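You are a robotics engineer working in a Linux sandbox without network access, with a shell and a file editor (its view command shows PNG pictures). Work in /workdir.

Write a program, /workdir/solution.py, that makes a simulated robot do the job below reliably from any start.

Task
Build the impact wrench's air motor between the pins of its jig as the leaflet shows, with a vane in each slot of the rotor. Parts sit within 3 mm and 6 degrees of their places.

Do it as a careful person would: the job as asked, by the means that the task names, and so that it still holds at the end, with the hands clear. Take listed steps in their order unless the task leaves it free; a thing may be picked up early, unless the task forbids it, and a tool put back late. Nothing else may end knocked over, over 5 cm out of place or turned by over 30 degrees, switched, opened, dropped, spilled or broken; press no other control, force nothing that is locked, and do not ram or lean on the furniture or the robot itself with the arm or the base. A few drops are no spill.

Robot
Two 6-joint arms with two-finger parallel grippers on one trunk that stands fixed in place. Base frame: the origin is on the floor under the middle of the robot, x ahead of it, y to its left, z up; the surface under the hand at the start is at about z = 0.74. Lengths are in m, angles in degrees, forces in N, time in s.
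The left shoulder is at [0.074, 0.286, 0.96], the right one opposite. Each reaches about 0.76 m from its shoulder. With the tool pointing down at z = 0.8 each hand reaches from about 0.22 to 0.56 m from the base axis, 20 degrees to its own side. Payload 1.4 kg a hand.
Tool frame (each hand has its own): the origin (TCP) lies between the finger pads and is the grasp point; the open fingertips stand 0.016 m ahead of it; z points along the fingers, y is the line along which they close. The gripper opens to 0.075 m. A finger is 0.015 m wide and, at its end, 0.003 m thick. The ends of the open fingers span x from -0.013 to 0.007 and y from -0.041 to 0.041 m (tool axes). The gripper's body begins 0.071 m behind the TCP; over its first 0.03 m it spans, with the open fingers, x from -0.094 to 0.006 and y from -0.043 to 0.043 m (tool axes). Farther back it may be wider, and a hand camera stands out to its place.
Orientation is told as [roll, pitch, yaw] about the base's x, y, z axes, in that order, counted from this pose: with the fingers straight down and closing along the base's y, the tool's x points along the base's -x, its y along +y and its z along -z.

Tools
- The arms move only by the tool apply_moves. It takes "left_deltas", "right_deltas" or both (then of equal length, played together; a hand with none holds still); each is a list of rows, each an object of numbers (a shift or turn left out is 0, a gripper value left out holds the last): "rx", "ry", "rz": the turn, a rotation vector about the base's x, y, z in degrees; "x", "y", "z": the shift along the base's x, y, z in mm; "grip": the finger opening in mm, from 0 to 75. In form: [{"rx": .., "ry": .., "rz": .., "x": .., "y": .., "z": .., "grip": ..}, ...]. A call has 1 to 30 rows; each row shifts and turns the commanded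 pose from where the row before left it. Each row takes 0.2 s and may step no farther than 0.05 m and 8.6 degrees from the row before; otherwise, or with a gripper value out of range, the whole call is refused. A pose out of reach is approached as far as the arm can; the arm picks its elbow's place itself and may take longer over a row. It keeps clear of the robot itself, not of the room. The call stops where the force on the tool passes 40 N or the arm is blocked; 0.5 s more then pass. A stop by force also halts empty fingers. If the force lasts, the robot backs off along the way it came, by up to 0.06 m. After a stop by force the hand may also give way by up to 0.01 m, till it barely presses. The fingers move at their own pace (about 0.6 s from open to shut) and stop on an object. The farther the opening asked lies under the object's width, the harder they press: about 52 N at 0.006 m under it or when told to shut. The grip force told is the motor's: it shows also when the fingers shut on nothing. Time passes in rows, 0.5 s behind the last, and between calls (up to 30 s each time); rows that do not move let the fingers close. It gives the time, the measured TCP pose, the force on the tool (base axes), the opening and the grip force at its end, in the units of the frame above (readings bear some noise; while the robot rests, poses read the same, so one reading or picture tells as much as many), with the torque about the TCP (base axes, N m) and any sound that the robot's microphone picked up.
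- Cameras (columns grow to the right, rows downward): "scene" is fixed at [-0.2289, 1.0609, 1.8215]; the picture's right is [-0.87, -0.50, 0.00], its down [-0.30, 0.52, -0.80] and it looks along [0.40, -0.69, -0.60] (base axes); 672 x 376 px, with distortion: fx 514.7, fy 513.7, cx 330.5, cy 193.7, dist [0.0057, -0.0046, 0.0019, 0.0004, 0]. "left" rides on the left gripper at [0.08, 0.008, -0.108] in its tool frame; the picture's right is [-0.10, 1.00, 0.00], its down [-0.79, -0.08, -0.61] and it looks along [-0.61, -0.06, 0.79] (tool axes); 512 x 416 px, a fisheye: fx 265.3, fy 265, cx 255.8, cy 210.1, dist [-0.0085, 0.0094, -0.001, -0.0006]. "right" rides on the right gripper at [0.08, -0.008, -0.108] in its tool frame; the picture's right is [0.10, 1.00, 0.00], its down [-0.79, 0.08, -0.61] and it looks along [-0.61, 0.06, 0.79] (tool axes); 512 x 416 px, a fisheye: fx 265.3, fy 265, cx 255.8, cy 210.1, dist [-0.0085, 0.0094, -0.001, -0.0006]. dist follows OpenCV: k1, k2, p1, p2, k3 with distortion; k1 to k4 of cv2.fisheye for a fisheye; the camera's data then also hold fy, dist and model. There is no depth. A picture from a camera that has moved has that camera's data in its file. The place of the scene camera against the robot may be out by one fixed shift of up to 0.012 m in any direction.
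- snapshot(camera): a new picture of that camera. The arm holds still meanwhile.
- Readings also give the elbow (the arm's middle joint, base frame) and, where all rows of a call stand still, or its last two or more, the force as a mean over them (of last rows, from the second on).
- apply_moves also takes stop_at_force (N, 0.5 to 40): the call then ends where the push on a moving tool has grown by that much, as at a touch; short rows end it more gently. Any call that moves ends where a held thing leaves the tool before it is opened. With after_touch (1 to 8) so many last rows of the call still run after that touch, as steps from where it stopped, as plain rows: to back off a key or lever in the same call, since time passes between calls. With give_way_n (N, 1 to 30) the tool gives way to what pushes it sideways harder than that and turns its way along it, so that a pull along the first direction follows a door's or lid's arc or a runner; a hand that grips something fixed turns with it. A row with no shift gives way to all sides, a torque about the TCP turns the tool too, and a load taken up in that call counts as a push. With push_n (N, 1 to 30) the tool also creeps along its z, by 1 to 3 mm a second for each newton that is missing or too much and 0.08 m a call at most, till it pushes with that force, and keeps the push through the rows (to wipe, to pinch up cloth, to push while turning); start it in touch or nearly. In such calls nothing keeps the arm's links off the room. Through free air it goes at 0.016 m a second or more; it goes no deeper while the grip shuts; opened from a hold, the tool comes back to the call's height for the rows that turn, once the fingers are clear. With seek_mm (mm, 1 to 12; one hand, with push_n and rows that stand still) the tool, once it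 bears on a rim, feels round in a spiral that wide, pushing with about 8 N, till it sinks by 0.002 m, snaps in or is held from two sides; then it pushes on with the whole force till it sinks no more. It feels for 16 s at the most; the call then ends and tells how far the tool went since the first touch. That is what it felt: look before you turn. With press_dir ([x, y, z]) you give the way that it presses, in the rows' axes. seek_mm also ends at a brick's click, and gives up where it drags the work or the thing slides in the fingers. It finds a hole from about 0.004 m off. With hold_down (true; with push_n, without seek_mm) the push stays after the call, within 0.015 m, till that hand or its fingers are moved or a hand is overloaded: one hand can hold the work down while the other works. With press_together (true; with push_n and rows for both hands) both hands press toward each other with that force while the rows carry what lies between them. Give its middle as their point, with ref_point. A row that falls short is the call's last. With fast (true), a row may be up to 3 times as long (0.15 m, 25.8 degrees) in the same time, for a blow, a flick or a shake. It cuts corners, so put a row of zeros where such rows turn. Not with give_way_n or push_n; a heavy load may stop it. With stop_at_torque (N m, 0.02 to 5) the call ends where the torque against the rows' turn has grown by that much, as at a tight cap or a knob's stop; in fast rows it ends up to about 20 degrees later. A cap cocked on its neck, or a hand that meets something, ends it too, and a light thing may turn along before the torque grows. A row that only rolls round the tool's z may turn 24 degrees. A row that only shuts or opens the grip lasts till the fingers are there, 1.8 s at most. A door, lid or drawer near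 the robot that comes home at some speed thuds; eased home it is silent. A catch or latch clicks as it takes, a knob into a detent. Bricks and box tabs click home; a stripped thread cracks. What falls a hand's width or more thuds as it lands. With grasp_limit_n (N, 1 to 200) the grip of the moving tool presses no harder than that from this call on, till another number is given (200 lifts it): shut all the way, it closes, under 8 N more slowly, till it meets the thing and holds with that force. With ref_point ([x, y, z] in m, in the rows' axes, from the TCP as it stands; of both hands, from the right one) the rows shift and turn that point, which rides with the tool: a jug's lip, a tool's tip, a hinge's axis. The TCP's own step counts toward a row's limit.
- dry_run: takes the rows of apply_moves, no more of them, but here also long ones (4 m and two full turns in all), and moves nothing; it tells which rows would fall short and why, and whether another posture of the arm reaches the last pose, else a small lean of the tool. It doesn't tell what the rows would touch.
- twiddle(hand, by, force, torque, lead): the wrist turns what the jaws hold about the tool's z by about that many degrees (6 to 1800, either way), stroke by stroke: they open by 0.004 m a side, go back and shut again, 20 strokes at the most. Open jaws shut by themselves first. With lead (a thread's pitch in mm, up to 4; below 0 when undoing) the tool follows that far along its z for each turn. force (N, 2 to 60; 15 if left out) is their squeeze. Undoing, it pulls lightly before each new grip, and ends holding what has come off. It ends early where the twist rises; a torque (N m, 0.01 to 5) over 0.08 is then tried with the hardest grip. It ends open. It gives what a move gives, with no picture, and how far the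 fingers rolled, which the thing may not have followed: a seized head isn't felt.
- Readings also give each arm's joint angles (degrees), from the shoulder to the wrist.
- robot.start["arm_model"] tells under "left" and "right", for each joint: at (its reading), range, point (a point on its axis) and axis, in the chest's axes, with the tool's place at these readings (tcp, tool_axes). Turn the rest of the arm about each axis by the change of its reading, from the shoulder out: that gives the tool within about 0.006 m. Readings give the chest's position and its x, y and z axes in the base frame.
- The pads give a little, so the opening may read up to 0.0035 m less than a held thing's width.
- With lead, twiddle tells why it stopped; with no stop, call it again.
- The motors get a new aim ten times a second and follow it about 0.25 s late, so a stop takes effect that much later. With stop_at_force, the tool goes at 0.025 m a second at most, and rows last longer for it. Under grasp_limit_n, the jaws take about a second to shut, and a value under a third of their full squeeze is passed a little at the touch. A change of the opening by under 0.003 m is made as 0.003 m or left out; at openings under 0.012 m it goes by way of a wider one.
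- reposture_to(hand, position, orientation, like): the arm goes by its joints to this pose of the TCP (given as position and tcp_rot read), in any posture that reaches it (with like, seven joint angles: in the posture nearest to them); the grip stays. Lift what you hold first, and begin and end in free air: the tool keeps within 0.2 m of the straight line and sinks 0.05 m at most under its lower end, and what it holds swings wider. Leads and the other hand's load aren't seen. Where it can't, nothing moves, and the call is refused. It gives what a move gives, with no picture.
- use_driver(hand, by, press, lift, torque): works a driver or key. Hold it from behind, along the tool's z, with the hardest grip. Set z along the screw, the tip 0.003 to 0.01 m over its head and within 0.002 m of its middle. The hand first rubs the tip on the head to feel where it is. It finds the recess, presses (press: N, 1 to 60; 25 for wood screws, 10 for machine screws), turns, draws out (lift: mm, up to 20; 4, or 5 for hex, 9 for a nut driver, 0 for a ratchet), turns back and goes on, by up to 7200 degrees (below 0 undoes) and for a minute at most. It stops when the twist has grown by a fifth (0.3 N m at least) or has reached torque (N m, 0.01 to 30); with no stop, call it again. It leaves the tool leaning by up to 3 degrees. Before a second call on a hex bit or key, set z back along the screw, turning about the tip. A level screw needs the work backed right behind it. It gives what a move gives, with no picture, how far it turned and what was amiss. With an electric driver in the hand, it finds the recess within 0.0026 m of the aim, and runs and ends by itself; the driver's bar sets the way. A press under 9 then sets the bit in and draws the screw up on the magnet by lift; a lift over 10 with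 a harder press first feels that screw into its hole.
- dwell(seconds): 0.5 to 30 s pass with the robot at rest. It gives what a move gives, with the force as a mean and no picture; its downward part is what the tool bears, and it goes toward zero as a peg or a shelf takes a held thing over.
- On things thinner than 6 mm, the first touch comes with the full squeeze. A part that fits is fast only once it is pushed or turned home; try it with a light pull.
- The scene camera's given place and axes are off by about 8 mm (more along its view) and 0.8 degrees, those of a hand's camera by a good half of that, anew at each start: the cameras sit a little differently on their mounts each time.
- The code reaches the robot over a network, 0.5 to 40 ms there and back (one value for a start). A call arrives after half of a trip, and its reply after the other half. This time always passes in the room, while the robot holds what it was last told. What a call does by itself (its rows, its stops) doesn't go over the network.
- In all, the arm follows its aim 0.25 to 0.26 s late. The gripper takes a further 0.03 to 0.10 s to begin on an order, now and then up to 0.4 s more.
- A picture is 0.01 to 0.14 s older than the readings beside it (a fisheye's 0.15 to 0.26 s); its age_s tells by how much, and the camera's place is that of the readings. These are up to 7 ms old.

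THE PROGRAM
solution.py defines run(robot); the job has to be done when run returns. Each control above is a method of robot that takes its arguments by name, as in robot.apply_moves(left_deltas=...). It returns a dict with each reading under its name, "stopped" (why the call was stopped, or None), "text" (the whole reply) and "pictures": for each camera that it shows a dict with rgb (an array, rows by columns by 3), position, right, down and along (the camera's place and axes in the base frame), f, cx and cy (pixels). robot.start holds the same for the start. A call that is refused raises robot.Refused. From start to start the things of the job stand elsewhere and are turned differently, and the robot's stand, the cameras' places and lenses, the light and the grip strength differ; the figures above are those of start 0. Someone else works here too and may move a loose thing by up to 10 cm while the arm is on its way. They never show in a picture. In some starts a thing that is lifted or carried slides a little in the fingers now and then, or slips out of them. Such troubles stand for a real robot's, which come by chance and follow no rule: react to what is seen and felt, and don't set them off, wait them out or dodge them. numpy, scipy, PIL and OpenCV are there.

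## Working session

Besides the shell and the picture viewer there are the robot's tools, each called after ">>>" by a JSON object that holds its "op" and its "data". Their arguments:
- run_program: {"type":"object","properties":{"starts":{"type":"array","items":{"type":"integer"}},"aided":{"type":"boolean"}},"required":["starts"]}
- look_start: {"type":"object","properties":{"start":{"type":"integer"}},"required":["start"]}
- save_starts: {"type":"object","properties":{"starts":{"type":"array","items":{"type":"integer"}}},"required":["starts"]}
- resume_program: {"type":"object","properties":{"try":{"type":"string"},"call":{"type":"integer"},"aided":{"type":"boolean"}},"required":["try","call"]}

Start 0 reads:
time_s: 0.0
left_position: [0.2698, 0.0481, 1.0156]
left_tcp_rot: [0.0, -0.3, -0.2]
left_contact_force: [-0.5, 0.7, -0.9]
left_wrist_torque: [0.0, 0.01, 0.01]
left_grip_width: 0.075
left_gripper_force: 0.0
left_joint angles: [44.9, 19.7, 0.0, 73.2, 86.9, 90.2, 44.7]
left_elbow: [0.1371, 0.2231, 1.2091]
right_position: [0.3387, -0.2574, 0.9926]
right_tcp_rot: [0.2, -0.2, 0.1]
right_contact_force: [-1.0, -1.0, 0.2]
right_wrist_torque: [0.02, 0.01, 0.0]
right_grip_width: 0.075
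right_gripper_force: 0.1
right_joint angles: [7.5, 11.5, 0.0, 89.0, 79.3, 89.8, 7.4]
right_elbow: [0.132, -0.2911, 1.2191]
chest position: [-0.0, -0.0001, 0.9598]
chest axes: [[1.0, 0.0, 0.0], [0.0, 1.0, 0.0], [0.0, 0.0, 1.0]]
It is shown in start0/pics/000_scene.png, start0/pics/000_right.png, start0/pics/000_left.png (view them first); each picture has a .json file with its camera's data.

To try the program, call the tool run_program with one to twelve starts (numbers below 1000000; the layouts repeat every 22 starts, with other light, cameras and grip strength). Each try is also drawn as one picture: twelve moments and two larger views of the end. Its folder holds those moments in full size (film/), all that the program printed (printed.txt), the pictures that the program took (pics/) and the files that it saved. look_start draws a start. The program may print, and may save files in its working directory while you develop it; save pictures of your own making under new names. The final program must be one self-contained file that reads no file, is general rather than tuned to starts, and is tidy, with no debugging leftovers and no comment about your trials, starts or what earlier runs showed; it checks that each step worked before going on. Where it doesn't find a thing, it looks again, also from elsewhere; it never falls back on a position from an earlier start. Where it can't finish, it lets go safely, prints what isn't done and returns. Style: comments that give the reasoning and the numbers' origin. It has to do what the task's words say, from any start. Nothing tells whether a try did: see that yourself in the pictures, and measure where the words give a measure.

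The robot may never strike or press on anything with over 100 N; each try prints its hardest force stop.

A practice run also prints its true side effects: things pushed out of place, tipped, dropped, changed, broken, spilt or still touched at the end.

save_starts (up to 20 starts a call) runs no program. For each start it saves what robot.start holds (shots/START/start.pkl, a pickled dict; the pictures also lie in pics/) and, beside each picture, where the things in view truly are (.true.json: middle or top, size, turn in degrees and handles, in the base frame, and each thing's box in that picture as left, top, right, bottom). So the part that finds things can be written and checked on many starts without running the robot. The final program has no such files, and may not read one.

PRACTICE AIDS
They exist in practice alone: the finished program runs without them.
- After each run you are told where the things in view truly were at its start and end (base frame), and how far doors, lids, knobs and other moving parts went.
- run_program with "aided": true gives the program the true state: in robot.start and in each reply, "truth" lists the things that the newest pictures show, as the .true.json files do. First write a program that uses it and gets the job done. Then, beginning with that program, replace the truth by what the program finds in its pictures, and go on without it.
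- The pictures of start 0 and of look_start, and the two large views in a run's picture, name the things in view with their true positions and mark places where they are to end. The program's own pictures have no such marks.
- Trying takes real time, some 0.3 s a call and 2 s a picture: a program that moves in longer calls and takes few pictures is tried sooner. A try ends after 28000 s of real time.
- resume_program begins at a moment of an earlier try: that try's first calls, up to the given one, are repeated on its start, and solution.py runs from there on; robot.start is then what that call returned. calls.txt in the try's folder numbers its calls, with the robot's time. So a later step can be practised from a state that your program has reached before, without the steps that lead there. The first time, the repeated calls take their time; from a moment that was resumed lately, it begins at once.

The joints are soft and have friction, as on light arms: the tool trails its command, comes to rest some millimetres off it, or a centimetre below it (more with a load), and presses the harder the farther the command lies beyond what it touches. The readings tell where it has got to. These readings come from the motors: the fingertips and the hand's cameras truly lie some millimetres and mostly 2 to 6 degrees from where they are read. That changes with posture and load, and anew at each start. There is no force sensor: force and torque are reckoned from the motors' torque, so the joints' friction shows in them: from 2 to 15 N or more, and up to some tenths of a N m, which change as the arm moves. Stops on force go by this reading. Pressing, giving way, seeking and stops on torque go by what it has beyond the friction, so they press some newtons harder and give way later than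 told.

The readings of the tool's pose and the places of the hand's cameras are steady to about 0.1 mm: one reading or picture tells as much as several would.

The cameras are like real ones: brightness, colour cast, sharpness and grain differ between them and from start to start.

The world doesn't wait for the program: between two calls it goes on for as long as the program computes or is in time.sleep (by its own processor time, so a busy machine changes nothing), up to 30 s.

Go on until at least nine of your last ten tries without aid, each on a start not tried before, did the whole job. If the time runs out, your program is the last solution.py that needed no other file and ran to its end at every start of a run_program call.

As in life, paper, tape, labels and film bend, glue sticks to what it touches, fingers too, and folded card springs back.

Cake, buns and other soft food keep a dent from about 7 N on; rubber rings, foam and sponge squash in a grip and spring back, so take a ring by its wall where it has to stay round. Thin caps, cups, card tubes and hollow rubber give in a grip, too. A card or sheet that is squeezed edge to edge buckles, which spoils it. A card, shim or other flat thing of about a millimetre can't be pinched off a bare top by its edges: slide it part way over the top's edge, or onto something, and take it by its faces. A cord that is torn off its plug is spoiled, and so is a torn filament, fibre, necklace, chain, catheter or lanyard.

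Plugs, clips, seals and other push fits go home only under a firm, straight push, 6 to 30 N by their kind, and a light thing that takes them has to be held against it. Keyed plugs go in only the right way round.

```bash
cd /workdir; ls -laR . | head -50; cat start0/pics/*.json; nproc; python3 -c "import cv2, scipy, numpy; print(cv2.__version__, scipy.__version__, numpy.__version__)"
```

```text
.:
total 16
drwxr-xr-x  4 agent agent 4096 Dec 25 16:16 .
drwxr-xr-x 22 root  root  4096 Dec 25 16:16 ..
drwxr-xr-x  2 agent agent 4096 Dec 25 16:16 pics
drwxr-xr-x  3 agent agent 4096 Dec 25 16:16 start0

./pics:
total 8
drwxr-xr-x 2 agent agent 4096 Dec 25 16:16 .
drwxr-xr-x 4 agent agent 4096 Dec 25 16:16 ..

./start0:
total 12
drwxr-xr-x 3 agent agent 4096 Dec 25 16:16 .
drwxr-xr-x 4 agent agent 4096 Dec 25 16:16 ..
drwxr-xr-x 2 agent agent 4096 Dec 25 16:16 pics

./start0/pics:
total 1004
drwxr-xr-x 2 agent agent   4096 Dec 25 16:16 .
drwxr-xr-x 3 agent agent   4096 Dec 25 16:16 ..
-rw-r--r-- 1 agent agent    274 Jan  1  1970 000_left.json
-rw-r--r-- 1 agent agent 301600 Jan  1  1970 000_left.png
-rw-r--r-- 1 agent agent    275 Jan  1  1970 000_right.json
-rw-r--r-- 1 agent agent 350706 Jan  1  1970 000_right.png
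-rw-r--r-- 1 agent agent    272 Jan  1  1970 000_scene.json
-rw-r--r-- 1 agent agent 348726 Jan  1  1970 000_scene.png
{"position": [0.1899, 0.0562, 1.1235], "right": [0.1008, 0.995, 0.0016], "down": [0.7842, -0.0804, 0.6153], "along": [0.6122, -0.0608, -0.7883], "f": 265.3, "cx": 255.8, "cy": 210.1, "fy": 265.0, "dist": [-0.0085, 0.0094, -0.001, -0.0006], "model": "fisheye", "age_s": 0.21}{"position": [0.2581, -0.2656, 1.1006], "right": [-0.0983, 0.9951, 0.0043], "down": [0.7844, 0.0749, 0.6157], "along": [0.6124, 0.0639, -0.788], "f": 265.3, "cx": 255.8, "cy": 210.1, "fy": 265.0, "dist": [-0.0085, 0.0094, -0.001, -0.0006], "model": "fisheye", "age_s": 0.204}{"position": [-0.2289, 1.0609, 1.8215], "right": [-0.866, -0.5, 0.0], "down": [-0.2986, 0.5173, -0.802], "along": [0.401, -0.6946, -0.5973], "f": 514.7, "cx": 330.5, "cy": 193.7, "fy": 513.7, "dist": [0.0057, -0.0046, 0.0019, 0.0004, 0], "model": "radial", "age_s": 0.101}2
4.12.0 1.16.1 2.3.5
```

View /workdir/start0/pics/000_scene.png

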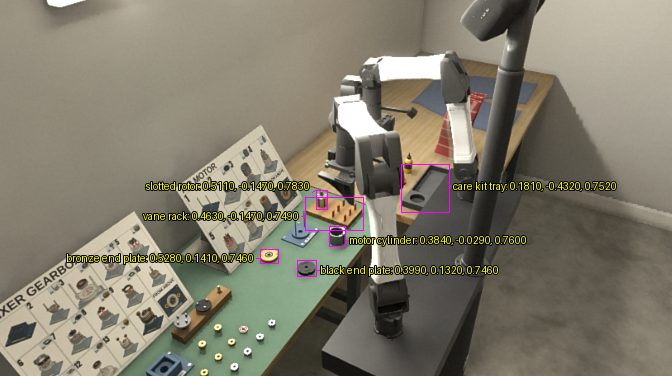

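View /workdir/start0/pics/000_right.png

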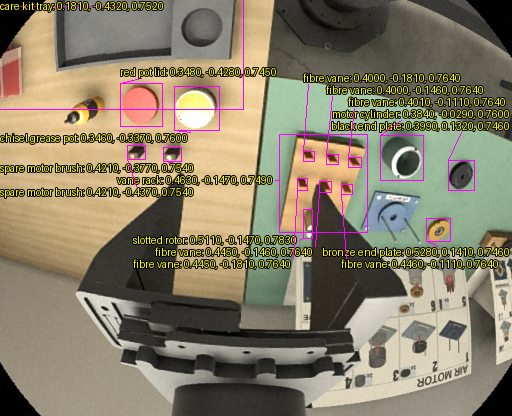

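View /workdir/start0/pics/000_left.png

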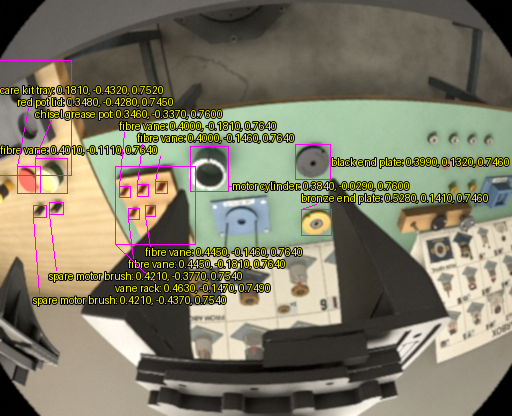

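>>> {"op": "save_starts", "data": {"starts": [0,1,2,3,4,5,6,7,8,9,10,11,12,13,14,15,16,17,18,19]}}

```text
shots/0: start.pkl, pics/000_scene.true.json, pics/000_right.true.json, pics/000_left.true.json
shots/1: start.pkl, pics/000_scene.true.json, pics/000_right.true.json, pics/000_left.true.json
shots/2: start.pkl, pics/000_scene.true.json, pics/000_right.true.json, pics/000_left.true.json
shots/3: start.pkl, pics/000_scene.true.json, pics/000_right.true.json, pics/000_left.true.json
shots/4: start.pkl, pics/000_scene.true.json, pics/000_right.true.json, pics/000_left.true.json
shots/5: start.pkl, pics/000_scene.true.json, pics/000_right.true.json, pics/000_left.true.json
shots/6: start.pkl, pics/000_scene.true.json, pics/000_right.true.json, pics/000_left.true.json
shots/7: start.pkl, pics/000_scene.true.json, pics/000_right.true.json, pics/000_left.true.json
shots/8: start.pkl, pics/000_scene.true.json, pics/000_right.true.json, pics/000_left.true.json
shots/9: start.pkl, pics/000_scene.true.json, pics/000_right.true.json, pics/000_left.true.json
shots/10: start.pkl, pics/000_scene.true.json, pics/000_right.true.json, pics/000_left.true.json
shots/11: start.pkl, pics/000_scene.true.json, pics/000_right.true.json, pics/000_left.true.json
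shots/12: start.pkl, pics/000_scene.true.json, pics/000_right.true.json, pics/000_left.true.json
shots/13: start.pkl, pics/000_scene.true.json, pics/000_right.true.json, pics/000_left.true.json
shots/14: start.pkl, pics/000_scene.true.json, pics/000_right.true.json, pics/000_left.true.json
shots/15: start.pkl, pics/000_scene.true.json, pics/000_right.true.json, pics/000_left.true.json
shots/16: start.pkl, pics/000_scene.true.json, pics/000_right.true.json, pics/000_left.true.json
shots/17: start.pkl, pics/000_scene.true.json, pics/000_right.true.json, pics/000_left.true.json
shots/18: start.pkl, pics/000_scene.true.json, pics/000_right.true.json, pics/000_left.true.json
shots/19: start.pkl, pics/000_scene.true.json, pics/000_right.true.json, pics/000_left.true.json
```

>>> {"op": "look_start", "data": {"start": 1}}

```text
time_s: 0.0
left_position: [0.3153, 0.1096, 0.993]
left_tcp_rot: [-0.3, 0.0, -0.1]
left_contact_force: [0.0, -0.3, 0.1]
left_wrist_torque: [-0.03, -0.02, -0.01]
left_grip_width: 0.0749
left_gripper_force: 0.0
left_joint angles: [32.4, 18.3, 0.0, 80.3, 81.2, 89.8, 32.2]
left_elbow: [0.1471, 0.2449, 1.2109]
right_position: [0.3331, -0.2117, 0.9928]
right_tcp_rot: [0.2, 0.1, 0.1]
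right_contact_force: [0.2, 0.1, 0.2]
right_wrist_torque: [0.02, -0.02, -0.02]
right_grip_width: 0.0749
right_gripper_force: 0.0
right_joint angles: [15.5, 12.6, 0.0, 87.7, 79.7, 89.7, 15.4]
right_elbow: [0.135, -0.2789, 1.2179]
chest position: [-0.0001, 0.0002, 0.96]
chest axes: [[1.0, 0.0, 0.0], [0.0, 1.0, 0.0], [0.0, 0.0, 1.0]]
pictures: runs/002_start1/pics/000_scene.png, runs/002_start1/pics/000_right.png, runs/002_start1/pics/000_left.png
```

```bash
cd /workdir; ls shots/0 shots/0/pics; cat shots/0/pics/000_right.true.json; echo; python3 -c "
import pickle
d=pickle.load(open('shots/0/start.pkl','rb'))
for k,v in d.items():
    if k=='pictures':
        for c,p in v.items(): print(c,{a:(b if a!='rgb' else b.shape) for a,b in p.items()})
    else: print(k,repr(v))
"
```

```text
shots/0:
pics
start.pkl

shots/0/pics:
000_left.json
000_left.png
000_left.true.json
000_right.json
000_right.png
000_right.true.json
000_scene.json
000_scene.png
000_scene.true.json
{"time_s": 0.0, "things": [{"name": "black end plate", "centre": [0.399, 0.132, 0.746], "size": [0.054, 0.054, 0.012], "yaw": -38.0, "tilt": 0, "foot_top_z": [0.74, 0.752], "box": [448, 160, 474, 190]}, {"name": "motor cylinder", "centre": [0.384, -0.029, 0.76], "size": [0.054, 0.054, 0.04], "yaw": -17.0, "tilt": 0, "foot_top_z": [0.74, 0.78], "box": [380, 135, 423, 180]}, {"name": "slotted rotor", "centre": [0.511, -0.147, 0.783], "size": [0.036, 0.036, 0.072], "yaw": -91.0, "tilt": 0, "foot_top_z": [0.747, 0.819], "box": [303, 209, 312, 238]}, {"name": "bronze end plate", "centre": [0.528, 0.141, 0.746], "size": [0.054, 0.054, 0.012], "yaw": -145.0, "tilt": 0, "foot_top_z": [0.74, 0.752], "box": [426, 218, 450, 241]}, {"name": "fibre vane", "centre": [0.401, -0.111, 0.764], "size": [0.011, 0.003, 0.04], "yaw":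 -91.0, "tilt": 0, "foot_top_z": [0.744, 0.784], "box": [348, 157, 361, 167]}, {"name": "fibre vane", "centre": [0.446, -0.111, 0.764], "size": [0.011, 0.003, 0.04], "yaw": -91.0, "tilt": 0, "foot_top_z": [0.744, 0.784], "box": [341, 184, 352, 194]}, {"name": "fibre vane", "centre": [0.4, -0.146, 0.764], "size": [0.011, 0.003, 0.04], "yaw": -91.0, "tilt": 0, "foot_top_z": [0.744, 0.784], "box": [326, 154, 338, 164]}, {"name": "fibre vane", "centre": [0.445, -0.146, 0.764], "size": [0.011, 0.003, 0.04], "yaw": -91.0, "tilt": 0, "foot_top_z": [0.744, 0.784], "box": [319, 181, 331, 192]}, {"name": "fibre vane", "centre": [0.4, -0.181, 0.764], "size": [0.011, 0.003, 0.04], "yaw": -91.0, "tilt": 0, "foot_top_z": [0.744, 0.784], "box": [303, 151, 314, 161]}, {"name": "fibre vane", "centre": [0.445, -0.181, 0.764], "size": [0.011, 0.003, 0.04], "yaw": -91.0, "tilt": 0, "foot_top_z": [0.744, 0.784], "box": [297, 178, 307, 190]}, {"name": "chisel grease pot", "centre": [0.346, -0.337, 0.76], "size": [0.05, 0.05, 0.04], "yaw": -90.0, "tilt": 0, "foot_top_z": [0.74, 0.78], "box": [174, 86, 219, 130]}, {"name": "spare motor brush", "centre": [0.421, -0.377, 0.754], "size": [0.018, 0.01, 0.028], "yaw": -90.0, "tilt": 0, "foot_top_z": [0.74, 0.768], "box": [163, 147, 181, 161]}, {"name": "vane rack", "centre": [0.463, -0.147, 0.749], "size": [0.104, 0.164, 0.018], "yaw": -91.0, "tilt": 0, "foot_top_z": [0.74, 0.758], "box": [279, 134, 367, 232]}, {"name": "red pot lid", "centre": [0.348, -0.428, 0.745], "size": [0.056, 0.056, 0.011], "yaw": 90.0, "tilt": 0, "foot_top_z": [0.74, 0.751], "box": [120, 83, 162, 126]}, {"name": "spare motor brush", "centre": [0.421, -0.437, 0.754], "size": [0.018, 0.01, 0.028], "yaw": -90.0, "tilt": 0, "foot_top_z": [0.74, 0.768], "box": [127, 145, 145, 159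]}, {"name": "care kit tray", "centre": [0.181, -0.432, 0.752], "size": [0.268, 0.2, 0.024], "yaw": -90.0, "tilt": 0, "foot_top_z": [0.74, 0.764], "box": [-6, -91, 243, 109]}]}
stopped None
text 'time_s: 0.0\nleft_position: [0.2698, 0.0481, 1.0156]\nleft_tcp_rot: [0.0, -0.3, -0.2]\nleft_contact_force: [-0.5, 0.7, -0.9]\nleft_wrist_torque: [0.0, 0.01, 0.01]\nleft_grip_width: 0.075\nleft_gripper_force: 0.0\nleft_joint angles: [44.9, 19.7, 0.0, 73.2, 86.9, 90.2, 44.7]\nleft_elbow: [0.1371, 0.2231, 1.2091]\nright_position: [0.3387, -0.2574, 0.9926]\nright_tcp_rot: [0.2, -0.2, 0.1]\nright_contact_force: [-1.0, -1.0, 0.2]\nright_wrist_torque: [0.02, 0.01, 0.0]\nright_grip_width: 0.075\nright_gripper_force: 0.1\nright_joint angles: [7.5, 11.5, 0.0, 89.0, 79.3, 89.8, 7.4]\nright_elbow: [0.132, -0.2911, 1.2191]\nchest position: [-0.0, -0.0001, 0.9598]\nchest axes: [[1.0, 0.0, 0.0], [0.0, 1.0, 0.0], [0.0, 0.0, 1.0]]'
time_s 0.0
left_position [0.2698, 0.0481, 1.0156]
left_tcp_rot [0.0, -0.3, -0.2]
left_contact_force [-0.5, 0.7, -0.9]
left_wrist_torque [0.0, 0.01, 0.01]
left_grip_width 0.075
left_gripper_force 0.0
left_joint angles [44.9, 19.7, 0.0, 73.2, 86.9, 90.2, 44.7]
left_elbow [0.1371, 0.2231, 1.2091]
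right_position [0.3387, -0.2574, 0.9926]
right_tcp_rot [0.2, -0.2, 0.1]
right_contact_force [-1.0, -1.0, 0.2]
right_wrist_torque [0.02, 0.01, 0.0]
right_grip_width 0.075
right_gripper_force 0.1
right_joint angles [7.5, 11.5, 0.0, 89.0, 79.3, 89.8, 7.4]
right_elbow [0.132, -0.2911, 1.2191]
chest position [-0.0, -0.0001, 0.9598]
chest axes [[1.0, 0.0, 0.0], [0.0, 1.0, 0.0], [0.0, 0.0, 1.0]]
scene {'position': array([-0.2289,  1.0609,  1.8215]), 'right': array([-0.866, -0.5  ,  0.   ]), 'down': array([-0.2986,  0.5173, -0.802 ]), 'along': array([ 0.401 , -0.6946, -0.5973]), 'f': 514.7, 'cx': 330.5, 'cy': 193.7, 'fy': 513.7, 'dist': array([ 0.0057, -0.0046,  0.0019,  0.0004,  0.    ]), 'model': 'radial', 'age_s': 0.101, 'rgb': (376, 672, 3)}
right {'position': array([ 0.2581, -0.2656,  1.1006]), 'right': array([-0.0983,  0.9951,  0.0043]), 'down': array([0.7844, 0.0749, 0.6157]), 'along': array([ 0.6124,  0.0639, -0.788 ]), 'f': 265.3, 'cx': 255.8, 'cy': 210.1, 'fy': 265.0, 'dist': array([-0.0085,  0.0094, -0.001 , -0.0006]), 'model': 'fisheye', 'age_s': 0.204, 'rgb': (416, 512, 3)}
left {'position': array([0.1899, 0.0562, 1.1235]), 'right': array([0.1008, 0.995 , 0.0016]), 'down': array([ 0.7842, -0.0804,  0.6153]), 'along': array([ 0.6122, -0.0608, -0.7883]), 'f': 265.3, 'cx': 255.8, 'cy': 210.1, 'fy': 265.0, 'dist': array([-0.0085,  0.0094, -0.001 , -0.0006]), 'model': 'fisheye', 'age_s': 0.21, 'rgb': (416, 512, 3)}
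arm_model {'left': {'at': [44.91, 19.7, 0.0, 73.21, 86.89, 90.17, 44.74], 'range': [[-148.0, 173.0], [-88.0, 118.0], [0.0, 0.0], [2.0, 175.0], [-88.0, 88.0], [2.0, 178.0], [-118.0, 118.0]], 'point': [[0.06, 0.3, -0.0409], [0.0741, 0.2859, 0.0], [0.0741, 0.2859, 0.0], [0.1372, 0.223, 0.2486], [0.3126, 0.0482, 0.296], [0.3408, 0.0201, 0.2222], [0.313, 0.048, 0.1867]], 'axis': [[0.0, 0.0, -1.0], [0.7059, 0.7083, 0.0], [0.0, 0.0, 0.0], [0.7059, 0.7083, 0.0], [0.7059, 0.7083, 0.0], [0.7083, -0.7059, 0.0034], [-0.0045, 0.0002, 1.0]], 'slides': [False, False, False, False, False, False, False], 'tcp': [0.2696, 0.0481, 0.0555], 'tool_axes': [[-1.0, 0.0029, -0.0045], [0.0029, 1.0, -0.0002], [0.0045, -0.0002, -1.0]]}, 'right': {'at': [7.48, 11.49, 0.0, 88.99, 79.26, 89.85, 7.4], 'range': [[-148.0, 173.0], [-88.0, 118.0], [0.0, 0.0], [2.0, 175.0], [-88.0, 88.0], [2.0, 178.0], [-118.0, 118.0]], 'point': [[0.06, -0.3, -0.0409], [0.0798, -0.2974, 0.0], [0.0798, -0.2974, 0.0], [0.132, -0.2905, 0.2587], [0.3817, -0.2578, 0.2731], [0.4212, -0.2526, 0.1993], [0.3821, -0.2576, 0.1638]], 'axis': [[0.0, 0.0, 1.0], [-0.1301, 0.9915, 0.0], [0.0, 0.0, 0.0], [-0.1301, 0.9915, 0.0], [-0.1301, 0.9915, 0.0], [-0.9915, -0.1301, -0.0044], [0.0041, 0.0032, -1.0]], 'slides': [False, False, False, False, False, False, False], 'tcp': [0.3387, -0.2573, 0.0327], 'tool_axes': [[-1.0, -0.0013, -0.0041], [-0.0013, 1.0, 0.0032], [0.0041, 0.0032, -1.0]]}}
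```

View /workdir/runs/002_start1/pics/000_scene.png

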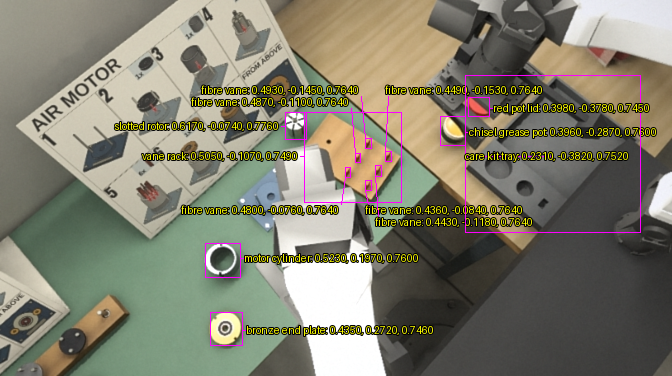

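>>> {"op": "save_starts", "data": {"starts": [20,21,22,23,24,25,26,27,28,29,30,31,32,33,34,35,36,37,38,39]}}

```text
shots/20: start.pkl, pics/000_scene.true.json, pics/000_right.true.json, pics/000_left.true.json
shots/21: start.pkl, pics/000_scene.true.json, pics/000_right.true.json, pics/000_left.true.json
shots/22: start.pkl, pics/000_scene.true.json, pics/000_right.true.json, pics/000_left.true.json
shots/23: start.pkl, pics/000_scene.true.json, pics/000_right.true.json, pics/000_left.true.json
shots/24: start.pkl, pics/000_scene.true.json, pics/000_right.true.json, pics/000_left.true.json
shots/25: start.pkl, pics/000_scene.true.json, pics/000_right.true.json, pics/000_left.true.json
shots/26: start.pkl, pics/000_scene.true.json, pics/000_right.true.json, pics/000_left.true.json
shots/27: start.pkl, pics/000_scene.true.json, pics/000_right.true.json, pics/000_left.true.json
shots/28: start.pkl, pics/000_scene.true.json, pics/000_right.true.json, pics/000_left.true.json
shots/29: start.pkl, pics/000_scene.true.json, pics/000_right.true.json, pics/000_left.true.json
shots/30: start.pkl, pics/000_scene.true.json, pics/000_right.true.json, pics/000_left.true.json
shots/31: start.pkl, pics/000_scene.true.json, pics/000_right.true.json, pics/000_left.true.json
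shots/32: start.pkl, pics/000_scene.true.json, pics/000_right.true.json, pics/000_left.true.json
shots/33: start.pkl, pics/000_scene.true.json, pics/000_right.true.json, pics/000_left.true.json
shots/34: start.pkl, pics/000_scene.true.json, pics/000_right.true.json, pics/000_left.true.json
shots/35: start.pkl, pics/000_scene.true.json, pics/000_right.true.json, pics/000_left.true.json
shots/36: start.pkl, pics/000_scene.true.json, pics/000_right.true.json, pics/000_left.true.json
shots/37: start.pkl, pics/000_scene.true.json, pics/000_right.true.json, pics/000_left.true.json
shots/38: start.pkl, pics/000_scene.true.json, pics/000_right.true.json, pics/000_left.true.json
shots/39: start.pkl, pics/000_scene.true.json, pics/000_right.true.json, pics/000_left.true.json
```

```bash
cd /workdir; mkdir -p tmp; cat > tmp/survey.py <<'E'
import pickle, json, numpy as np, cv2
for s in range(0,26):
    th={}
    for c in ['scene','left','right']:
        for t in json.load(open(f'shots/{s}/pics/000_{c}.true.json'))['things']:
            th[(t['name'],tuple(t['centre']))]=t
    d=pickle.load(open(f'shots/{s}/start.pkl','rb'))
    print('==',s,d['left_position'],d['right_position'],'scene',d['pictures']['scene']['position'],d['pictures']['scene']['f'],d['pictures']['scene']['rgb'].shape, 'chest', d['text'].split('chest position: ')[1][:30].split('\n')[0])
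    nv=0
    for k,t in sorted(th.items()):
        if t['name']=='fibre vane': nv+=1; continue
        if any(w in t['name'] for w in ['plate','cylinder','rotor','rack','jig']):
            print('    ',t['name'],t['centre'],t['size'],t['yaw'],t['tilt'])
    print('     vanes',nv, sorted(set(t['name'] for t in th.values() if not any(w in t['name'] for w in ['plate','cylinder','rotor','rack','jig','vane']))))
E
python3 tmp/survey.py
```

```text
== 0 [0.2698, 0.0481, 1.0156] [0.3387, -0.2574, 0.9926] scene [-0.2289  1.0609  1.8215] 514.7 (376, 672, 3) chest [-0.0, -0.0001, 0.9598]
     black end plate [0.399, 0.132, 0.746] [0.054, 0.054, 0.012] -38.0 0
     bronze end plate [0.528, 0.141, 0.746] [0.054, 0.054, 0.012] -145.0 0
     motor cylinder [0.384, -0.029, 0.76] [0.054, 0.054, 0.04] -17.0 0
     slotted rotor [0.511, -0.147, 0.783] [0.036, 0.036, 0.072] -91.0 0
     vane rack [0.463, -0.147, 0.749] [0.104, 0.164, 0.018] -91.0 0
     vanes 6 ['care kit tray', 'chisel grease pot', 'red pot lid', 'spare motor brush']
== 1 [0.3153, 0.1096, 0.993] [0.3331, -0.2117, 0.9928] scene [0.2809 0.1703 1.6688] 490.8 (376, 672, 3) chest [-0.0001, 0.0002, 0.96]
     black end plate [0.428, 0.088, 0.746] [0.054, 0.054, 0.012] 80.0 0
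     bronze end plate [0.435, 0.272, 0.746] [0.054, 0.054, 0.012] -178.0 0
     motor cylinder [0.523, 0.197, 0.76] [0.054, 0.054, 0.04] 137.0 0
     slotted rotor [0.617, -0.074, 0.776] [0.036, 0.036, 0.072] 3.0 0
     vane rack [0.505, -0.107, 0.749] [0.104, 0.164, 0.018] -79.0 0
     vanes 6 ['care kit tray', 'chisel grease pot', 'red pot lid', 'spare motor brush']
== 2 [0.3083, 0.1272, 0.993] [0.2846, -0.1748, 0.9925] scene [-0.3262 -1.2961  2.2631] 514.7 (376, 672, 3) chest [-0.0001, 0.0001, 0.9599]
     black end plate [0.356, 0.16, 0.746] [0.054, 0.054, 0.012] 86.0 0
     bronze end plate [0.36, 0.012, 0.746] [0.054, 0.054, 0.012] -54.0 0
     motor cylinder [0.492, 0.245, 0.76] [0.054, 0.054, 0.04] -131.0 0
     slotted rotor [0.475, -0.11, 0.783] [0.036, 0.036, 0.072] -90.0 0
     vane rack [0.427, -0.11, 0.749] [0.104, 0.164, 0.018] -90.0 0
     vanes 6 ['care kit tray', 'chisel grease pot', 'red pot lid', 'spare motor brush']
== 3 [0.2628, 0.0737, 0.9927] [0.2888, -0.1677, 0.9925] scene [0.0719 0.324  1.9606] 514.7 (376, 672, 3) chest [0.0, -0.0001, 0.96]
     black end plate [0.362, 0.206, 0.746] [0.054, 0.054, 0.012] 124.0 0
     bronze end plate [0.488, 0.123, 0.746] [0.054, 0.054, 0.012] 51.0 0
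     motor cylinder [0.395, 0.04, 0.76] [0.054, 0.054, 0.04] -20.0 0
     slotted rotor [0.467, -0.163, 0.783] [0.036, 0.036, 0.072] -101.0 0
     vane rack [0.42, -0.154, 0.749] [0.104, 0.164, 0.018] -101.0 0
     vanes 6 ['care kit tray', 'chisel grease pot', 'red pot lid', 'spare motor brush', 'steel planet gear']
== 4 [0.2673, 0.0587, 0.9926] [0.3309, -0.2151, 0.9926] scene [0.2197 0.6091 1.369 ] 452.5 (376, 672, 3) chest [-0.0, -0.0001, 0.9602]
     black end plate [0.374, 0.202, 0.746] [0.054, 0.054, 0.012] 17.0 0
     bronze end plate [0.518, 0.139, 0.746] [0.054, 0.054, 0.012] 116.0 0
     motor cylinder [0.401, 0.053, 0.76] [0.054, 0.054, 0.04] 63.0 0
     slotted rotor [0.532, -0.167, 0.783] [0.036, 0.036, 0.072] -103.0 0
     vane rack [0.485, -0.156, 0.749] [0.104, 0.164, 0.018] -103.0 0
     vanes 6 ['care kit tray', 'chisel grease pot', 'red pot lid', 'spare motor brush']
== 5 [0.3158, 0.1094, 0.9928] [0.2886, -0.1674, 0.9926] scene [0.2087 0.6908 1.323 ] 514.7 (376, 672, 3) chest [-0.0, -0.0001, 0.9601]
     black end plate [0.393, 0.078, 0.746] [0.054, 0.054, 0.012] 154.0 0
     bronze end plate [0.366, 0.207, 0.746] [0.054, 0.054, 0.012] 127.0 0
     motor cylinder [0.301, 0.023, 0.76] [0.054, 0.054, 0.04] 131.0 0
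     slotted rotor [0.44, -0.135, 0.783] [0.036, 0.036, 0.072] -104.0 0
     vane rack [0.393, -0.123, 0.749] [0.104, 0.164, 0.018] -104.0 0
     vanes 6 ['air motor leaflet', 'chisel grease pot', 'red pot lid', 'spare motor brush', 'steel planet gear']
== 6 [0.3101, 0.1237, 0.9927] [0.2838, -0.1753, 1.0169] scene [ 0.2445 -0.5556  1.3692] 514.7 (376, 672, 3) chest [0.0002, 0.0001, 0.9599]
     black end plate [0.419, 0.079, 0.746] [0.054, 0.054, 0.012] 63.0 0
     bronze end plate [0.497, 0.2, 0.746] [0.054, 0.054, 0.012] 15.0 0
     motor cylinder [0.593, 0.223, 0.76] [0.054, 0.054, 0.04] 70.0 0
     slotted rotor [0.546, -0.083, 0.783] [0.036, 0.036, 0.072] -87.0 0
     vane rack [0.498, -0.086, 0.749] [0.104, 0.164, 0.018] -87.0 0
     vanes 6 ['care kit tray', 'chisel grease pot', 'red pot lid', 'spare motor brush']
== 7 [0.2635, 0.072, 0.9927] [0.3174, -0.2345, 0.9927] scene [0.2792 0.4083 1.5443] 514.7 (376, 672, 3) chest [0.0001, 0.0001, 0.9599]
     black end plate [0.434, 0.062, 0.746] [0.054, 0.054, 0.012] 62.0 0
     bronze end plate [0.592, 0.179, 0.746] [0.054, 0.054, 0.012] 27.0 0
     motor cylinder [0.385, -0.106, 0.76] [0.054, 0.054, 0.04] 159.0 0
     slotted rotor [0.642, -0.142, 0.767] [0.036, 0.036, 0.072] -37.0 62
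     vane rack [0.516, -0.14, 0.749] [0.104, 0.164, 0.018] -90.0 0
     vanes 6 ['care kit tray', 'chisel grease pot', 'red pot lid', 'spare motor brush']
== 8 [0.3052, 0.1351, 0.9929] [0.2969, -0.1526, 0.993] scene [-0.0388  0.6503  1.342 ] 507.3 (376, 672, 3) chest [0.0001, -0.0001, 0.9599]
     black end plate [0.489, 0.315, 0.746] [0.054, 0.054, 0.012] 33.0 0
     bronze end plate [0.485, 0.202, 0.746] [0.054, 0.054, 0.012] -103.0 0
     motor cylinder [0.365, 0.066, 0.76] [0.054, 0.054, 0.04] 154.0 0
     slotted rotor [0.457, -0.091, 0.783] [0.036, 0.036, 0.072] -90.0 0
     vane rack [0.409, -0.091, 0.749] [0.104, 0.164, 0.018] -90.0 0
     vanes 6 ['care kit tray', 'chisel grease pot', 'red pot lid', 'spare motor brush']
== 9 [0.2666, 0.0615, 0.9927] [0.3321, -0.2138, 0.993] scene [0.0076 0.578  1.3435] 457.0 (376, 672, 3) chest [-0.0, -0.0, 0.96]
     black end plate [0.387, 0.239, 0.746] [0.054, 0.054, 0.012] -80.0 0
     bronze end plate [0.35, -0.019, 0.746] [0.054, 0.054, 0.012] -115.0 0
     motor cylinder [0.516, 0.159, 0.76] [0.054, 0.054, 0.04] 85.0 0
     slotted rotor [0.565, -0.124, 0.776] [0.036, 0.036, 0.072] 24.0 0
     vane rack [0.425, -0.167, 0.749] [0.104, 0.164, 0.018] -92.0 0
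     vanes 6 ['care kit tray', 'chisel grease pot', 'red pot lid', 'spare motor brush']
== 10 [0.2726, 0.0192, 0.9928] [0.2937, -0.264, 0.9924] scene [0.2297 0.6967 1.123 ] 470.0 (376, 672, 3) chest [-0.0001, 0.0, 0.9599]
     black end plate [0.452, 0.106, 0.746] [0.054, 0.054, 0.012] -25.0 0
     bronze end plate [0.542, 0.159, 0.746] [0.054, 0.054, 0.012] -121.0 0
     motor cylinder [0.428, 0.211, 0.76] [0.054, 0.054, 0.04] 117.0 0
     slotted rotor [0.524, -0.21, 0.783] [0.036, 0.036, 0.072] -100.0 0
     vane rack [0.477, -0.202, 0.749] [0.104, 0.164, 0.018] -100.0 0
     vanes 6 ['care kit tray', 'chisel grease pot', 'red pot lid', 'spare motor brush']
== 11 [0.2791, 0.435, 0.9918] [0.323, -0.2263, 0.9928] scene [0.2074 0.1019 1.7153] 514.7 (376, 672, 3) chest [0.0001, 0.0, 0.96]
     black end plate [0.454, 0.152, 0.746] [0.054, 0.054, 0.012] 142.0 0
     bronze end plate [0.54, 0.167, 0.746] [0.054, 0.054, 0.012] -84.0 0
     motor cylinder [0.369, 0.045, 0.76] [0.054, 0.054, 0.04] -17.0 0
     slotted rotor [0.519, -0.123, 0.783] [0.036, 0.036, 0.072] -90.0 0
     vanes 6 ['bronze planet gear', 'chisel grease pot', 'steel planet gear']
== 12 [0.2653, 0.0683, 0.9925] [0.3053, -0.1371, 0.993] scene [-0.0603  0.6384  1.3281] 493.3 (376, 672, 3) chest [0.0002, -0.0, 0.96]
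     black end plate [0.405, 0.151, 0.746] [0.054, 0.054, 0.012] 41.0 0
     bronze end plate [0.518, 0.222, 0.746] [0.054, 0.054, 0.012] -81.0 0
     motor cylinder [0.412, 0.292, 0.76] [0.054, 0.054, 0.04] -39.0 0
     slotted rotor [0.475, -0.12, 0.783] [0.036, 0.036, 0.072] -95.0 0
     vane rack [0.427, -0.116, 0.749] [0.104, 0.164, 0.018] -95.0 0
     vanes 6 ['care kit tray', 'chisel grease pot', 'red pot lid', 'spare motor brush', 'steel planet gear']
== 13 [0.2906, 0.4134, 0.9905] [0.3208, -0.2294, 0.9928] scene [0.1477 0.4913 1.5592] 368.1 (376, 672, 3) chest [0.0001, -0.0001, 0.9599]
     black end plate [0.51, 0.163, 0.746] [0.054, 0.054, 0.012] 101.0 0
     bronze end plate [0.651, 0.165, 0.746] [0.054, 0.054, 0.012] -69.0 0
     motor cylinder [0.52, 0.072, 0.76] [0.054, 0.054, 0.04] -102.0 0
     slotted rotor [0.62, -0.204, 0.783] [0.036, 0.036, 0.072] -83.0 0
     vanes 6 ['care kit tray', 'chisel grease pot', 'steel planet gear']
== 14 [0.2696, 0.0465, 0.9924] [0.3341, -0.2103, 0.9929] scene [0.1586 0.6135 1.3452] 495.9 (376, 672, 3) chest [0.0001, -0.0, 0.96]
     black end plate [0.432, 0.063, 0.746] [0.054, 0.054, 0.012] -136.0 0
     bronze end plate [0.595, 0.113, 0.746] [0.054, 0.054, 0.012] -62.0 0
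     motor cylinder [0.44, 0.189, 0.76] [0.054, 0.054, 0.04] 153.0 0
     slotted rotor [0.622, -0.148, 0.758] [0.036, 0.036, 0.072] 87.0 90
     vane rack [0.48, -0.126, 0.749] [0.104, 0.164, 0.018] -92.0 0
     vanes 6 ['care kit tray', 'chisel grease pot', 'red pot lid', 'spare motor brush']
== 15 [0.2627, 0.0772, 0.9927] [0.3286, -0.2179, 0.9927] scene [0.0211 0.8597 1.5049] 514.7 (376, 672, 3) chest [0.0, -0.0001, 0.96]
     black end plate [0.414, 0.136, 0.746] [0.054, 0.054, 0.012] -109.0 0
     bronze end plate [0.401, 0.016, 0.746] [0.054, 0.054, 0.012] 14.0 0
     motor cylinder [0.537, 0.15, 0.76] [0.054, 0.054, 0.04] 120.0 0
     slotted rotor [0.508, -0.125, 0.783] [0.036, 0.036, 0.072] -79.0 0
     vane rack [0.461, -0.134, 0.749] [0.104, 0.164, 0.018] -79.0 0
     vanes 6 ['care kit tray', 'chisel grease pot', 'red pot lid', 'spare motor brush']
== 16 [0.3111, 0.1233, 0.9927] [0.3027, -0.139, 0.993] scene [0.0104 0.6668 1.4078] 496.2 (376, 672, 3) chest [0.0001, 0.0001, 0.9599]
     black end plate [0.372, 0.136, 0.746] [0.054, 0.054, 0.012] 120.0 0
     bronze end plate [0.47, 0.222, 0.746] [0.054, 0.054, 0.012] -31.0 0
     motor cylinder [0.47, 0.339, 0.76] [0.054, 0.054, 0.04] 137.0 0
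     slotted rotor [0.46, -0.115, 0.783] [0.036, 0.036, 0.072] -95.0 0
     vane rack [0.413, -0.111, 0.749] [0.104, 0.164, 0.018] -95.0 0
     vanes 6 ['care kit tray', 'chisel grease pot', 'red pot lid', 'spare motor brush']
== 17 [0.2513, 0.1057, 1.0175] [0.3107, -0.1214, 0.9929] scene [0.0402 0.6364 1.3586] 514.7 (376, 672, 3) chest [0.0, -0.0002, 0.9601]
     black end plate [0.447, 0.164, 0.746] [0.054, 0.054, 0.012] -135.0 0
     bronze end plate [0.393, 0.047, 0.746] [0.054, 0.054, 0.012] -54.0 0
     motor cylinder [0.458, 0.265, 0.76] [0.054, 0.054, 0.04] 7.0 0
     slotted rotor [0.583, -0.098, 0.762] [0.036, 0.036, 0.072] -102.0 79
     vane rack [0.452, -0.099, 0.749] [0.104, 0.164, 0.018] -94.0 0
     vanes 6 ['care kit tray', 'chisel grease pot', 'red pot lid', 'spare motor brush']
== 18 [0.313, 0.1159, 0.9928] [0.3026, -0.1432, 0.9931] scene [ 0.1327 -0.6764  1.2405] 514.7 (376, 672, 3) chest [-0.0, -0.0001, 0.96]
     black end plate [0.384, 0.111, 0.746] [0.054, 0.054, 0.012] 101.0 0
     bronze end plate [0.391, 0.025, 0.746] [0.054, 0.054, 0.012] -100.0 0
     motor cylinder [0.493, 0.127, 0.76] [0.054, 0.054, 0.04] -112.0 0
     slotted rotor [0.548, -0.147, 0.758] [0.036, 0.036, 0.072] -123.0 90
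     vane rack [0.419, -0.117, 0.749] [0.104, 0.164, 0.018] -110.0 0
     vanes 6 ['care kit tray', 'chisel grease pot', 'red pot lid', 'spare motor brush', 'steel planet gear']
== 19 [0.2633, 0.0734, 0.9926] [0.3157, -0.2374, 0.9926] scene [ 0.1716 -0.024   1.6849] 507.0 (376, 672, 3) chest [-0.0, 0.0001, 0.9601]
     black end plate [0.366, 0.193, 0.746] [0.054, 0.054, 0.012] 17.0 0
     bronze end plate [0.54, 0.211, 0.746] [0.054, 0.054, 0.012] -121.0 0
     motor cylinder [0.416, -0.024, 0.76] [0.054, 0.054, 0.04] -48.0 0
     slotted rotor [0.525, -0.161, 0.783] [0.036, 0.036, 0.072] -99.0 0
     vane rack [0.478, -0.153, 0.749] [0.104, 0.164, 0.018] -99.0 0
     vanes 6 ['care kit tray', 'chisel grease pot', 'red pot lid', 'spare motor brush']
== 20 [0.27, 0.4472, 0.9905] [0.2881, -0.1681, 1.0326] scene [0.1261 0.4623 1.5798] 514.7 (376, 672, 3) chest [0.0002, 0.0, 0.96]
     black end plate [0.481, 0.154, 0.746] [0.054, 0.054, 0.012] -97.0 0
     bronze end plate [0.536, 0.315, 0.746] [0.054, 0.054, 0.012] 126.0 0
     motor cylinder [0.415, 0.032, 0.76] [0.054, 0.054, 0.04] -165.0 0
     slotted rotor [0.59, -0.088, 0.783] [0.036, 0.036, 0.072] -81.0 0
     vanes 6 ['chisel grease pot', 'small ball bearing', 'steel planet gear']
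== 21 [0.3153, 0.1119, 0.9927] [0.2987, -0.1486, 0.9926] scene [-0.0601  0.9344  1.5554] 514.7 (376, 672, 3) chest [0.0, -0.0001, 0.9601]
     black end plate [0.427, 0.081, 0.746] [0.054, 0.054, 0.012] -134.0 0
     bronze end plate [0.462, 0.295, 0.746] [0.054, 0.054, 0.012] -117.0 0
     motor cylinder [0.569, 0.199, 0.76] [0.054, 0.054, 0.04] -135.0 0
     slotted rotor [0.558, -0.085, 0.783] [0.036, 0.036, 0.072] -88.0 0
     vane rack [0.51, -0.087, 0.749] [0.104, 0.164, 0.018] -88.0 0
     vanes 6 ['care kit tray', 'chisel grease pot', 'red pot lid', 'spare motor brush']
== 22 [0.2629, 0.0777, 1.0175] [0.2909, -0.1645, 0.9926] scene [0.1434 0.5699 1.3844] 513.8 (376, 672, 3) chest [0.0001, -0.0003, 0.9599]
     black end plate [0.399, 0.132, 0.746] [0.054, 0.054, 0.012] -38.0 0
     bronze end plate [0.528, 0.141, 0.746] [0.054, 0.054, 0.012] -145.0 0
     motor cylinder [0.384, -0.029, 0.76] [0.054, 0.054, 0.04] -17.0 0
     slotted rotor [0.511, -0.147, 0.783] [0.036, 0.036, 0.072] -91.0 0
     vane rack [0.463, -0.146, 0.749] [0.104, 0.164, 0.018] -91.0 0
     vanes 6 ['care kit tray', 'chisel grease pot', 'red pot lid', 'spare motor brush']
== 23 [0.2679, 0.0588, 0.9927] [0.3064, -0.1316, 0.9927] scene [-0.1375 -0.8042  2.0328] 514.7 (376, 672, 3) chest [-0.0001, 0.0002, 0.9599]
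     black end plate [0.428, 0.088, 0.746] [0.054, 0.054, 0.012] 80.0 0
     bronze end plate [0.435, 0.272, 0.746] [0.054, 0.054, 0.012] -178.0 0
     motor cylinder [0.523, 0.197, 0.76] [0.054, 0.054, 0.04] 137.0 0
     slotted rotor [0.617, -0.073, 0.776] [0.036, 0.036, 0.072] 3.0 0
     vane rack [0.505, -0.107, 0.749] [0.104, 0.164, 0.018] -79.0 0
     vanes 6 ['care kit tray', 'chisel grease pot', 'red pot lid', 'spare motor brush']
== 24 [0.2603, 0.082, 0.9925] [0.3021, -0.1419, 0.9927] scene [-0.1002  0.9071  1.5149] 514.7 (376, 672, 3) chest [-0.0001, 0.0001, 0.96]
     black end plate [0.356, 0.16, 0.746] [0.054, 0.054, 0.012] 86.0 0
     bronze end plate [0.36, 0.012, 0.746] [0.054, 0.054, 0.012] -54.0 0
     motor cylinder [0.492, 0.245, 0.76] [0.054, 0.054, 0.04] -131.0 0
     slotted rotor [0.475, -0.11, 0.783] [0.036, 0.036, 0.072] -90.0 0
     vane rack [0.427, -0.11, 0.749] [0.104, 0.164, 0.018] -90.0 0
     vanes 6 ['care kit tray', 'chisel grease pot', 'red pot lid', 'spare motor brush']
== 25 [0.3162, 0.1107, 0.9928] [0.3169, -0.2352, 0.9926] scene [ 0.0993 -0.1399  1.6433] 449.4 (376, 672, 3) chest [-0.0001, 0.0001, 0.9601]
     black end plate [0.362, 0.206, 0.746] [0.054, 0.054, 0.012] 124.0 0
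     bronze end plate [0.488, 0.123, 0.746] [0.054, 0.054, 0.012] 51.0 0
     motor cylinder [0.395, 0.04, 0.76] [0.054, 0.054, 0.04] -20.0 0
     slotted rotor [0.467, -0.163, 0.783] [0.036, 0.036, 0.072] -101.0 0
     vane rack [0.419, -0.154, 0.749] [0.104, 0.164, 0.018] -101.0 0
     vanes 6 ['care kit tray', 'chisel grease pot', 'red pot lid', 'spare motor brush']
```

```bash
cd /workdir; cat > tmp/sheet.py <<'E'
import pickle, json, numpy as np, cv2, sys
def sheet(ims,cols,out):
    h=max(i.shape[0] for i in ims); w=max(i.shape[1] for i in ims)
    rows=(len(ims)+cols-1)//cols
    S=np.zeros((rows*h,cols*w,3),np.uint8)
    for k,i in enumerate(ims):
        S[k//cols*h:k//cols*h+i.shape[0],k%cols*w:k%cols*w+i.shape[1]]=i
    cv2.imwrite(out,S)
if __name__=='__main__':
  for name,rng in (('a',range(0,6)),('b',range(6,12)),('c',range(12,18)),('d',range(18,22))):
    for cam in ('scene','left','right'):
        ims=[]
        for s in rng:
            d=pickle.load(open(f'shots/{s}/start.pkl','rb'))
            im=d['pictures'][cam]['rgb'][:,:,::-1].copy()
            if cam!='scene': im=cv2.rotate(im,cv2.ROTATE_180)
            cv2.putText(im,str(s),(5,25),0,0.8,(0,255,255),2)
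            ims.append(im)
        sheet(ims,3,f'tmp/sheet_{cam}_{name}.png')
E
python3 tmp/sheet.py
```

```text
(no output)
```

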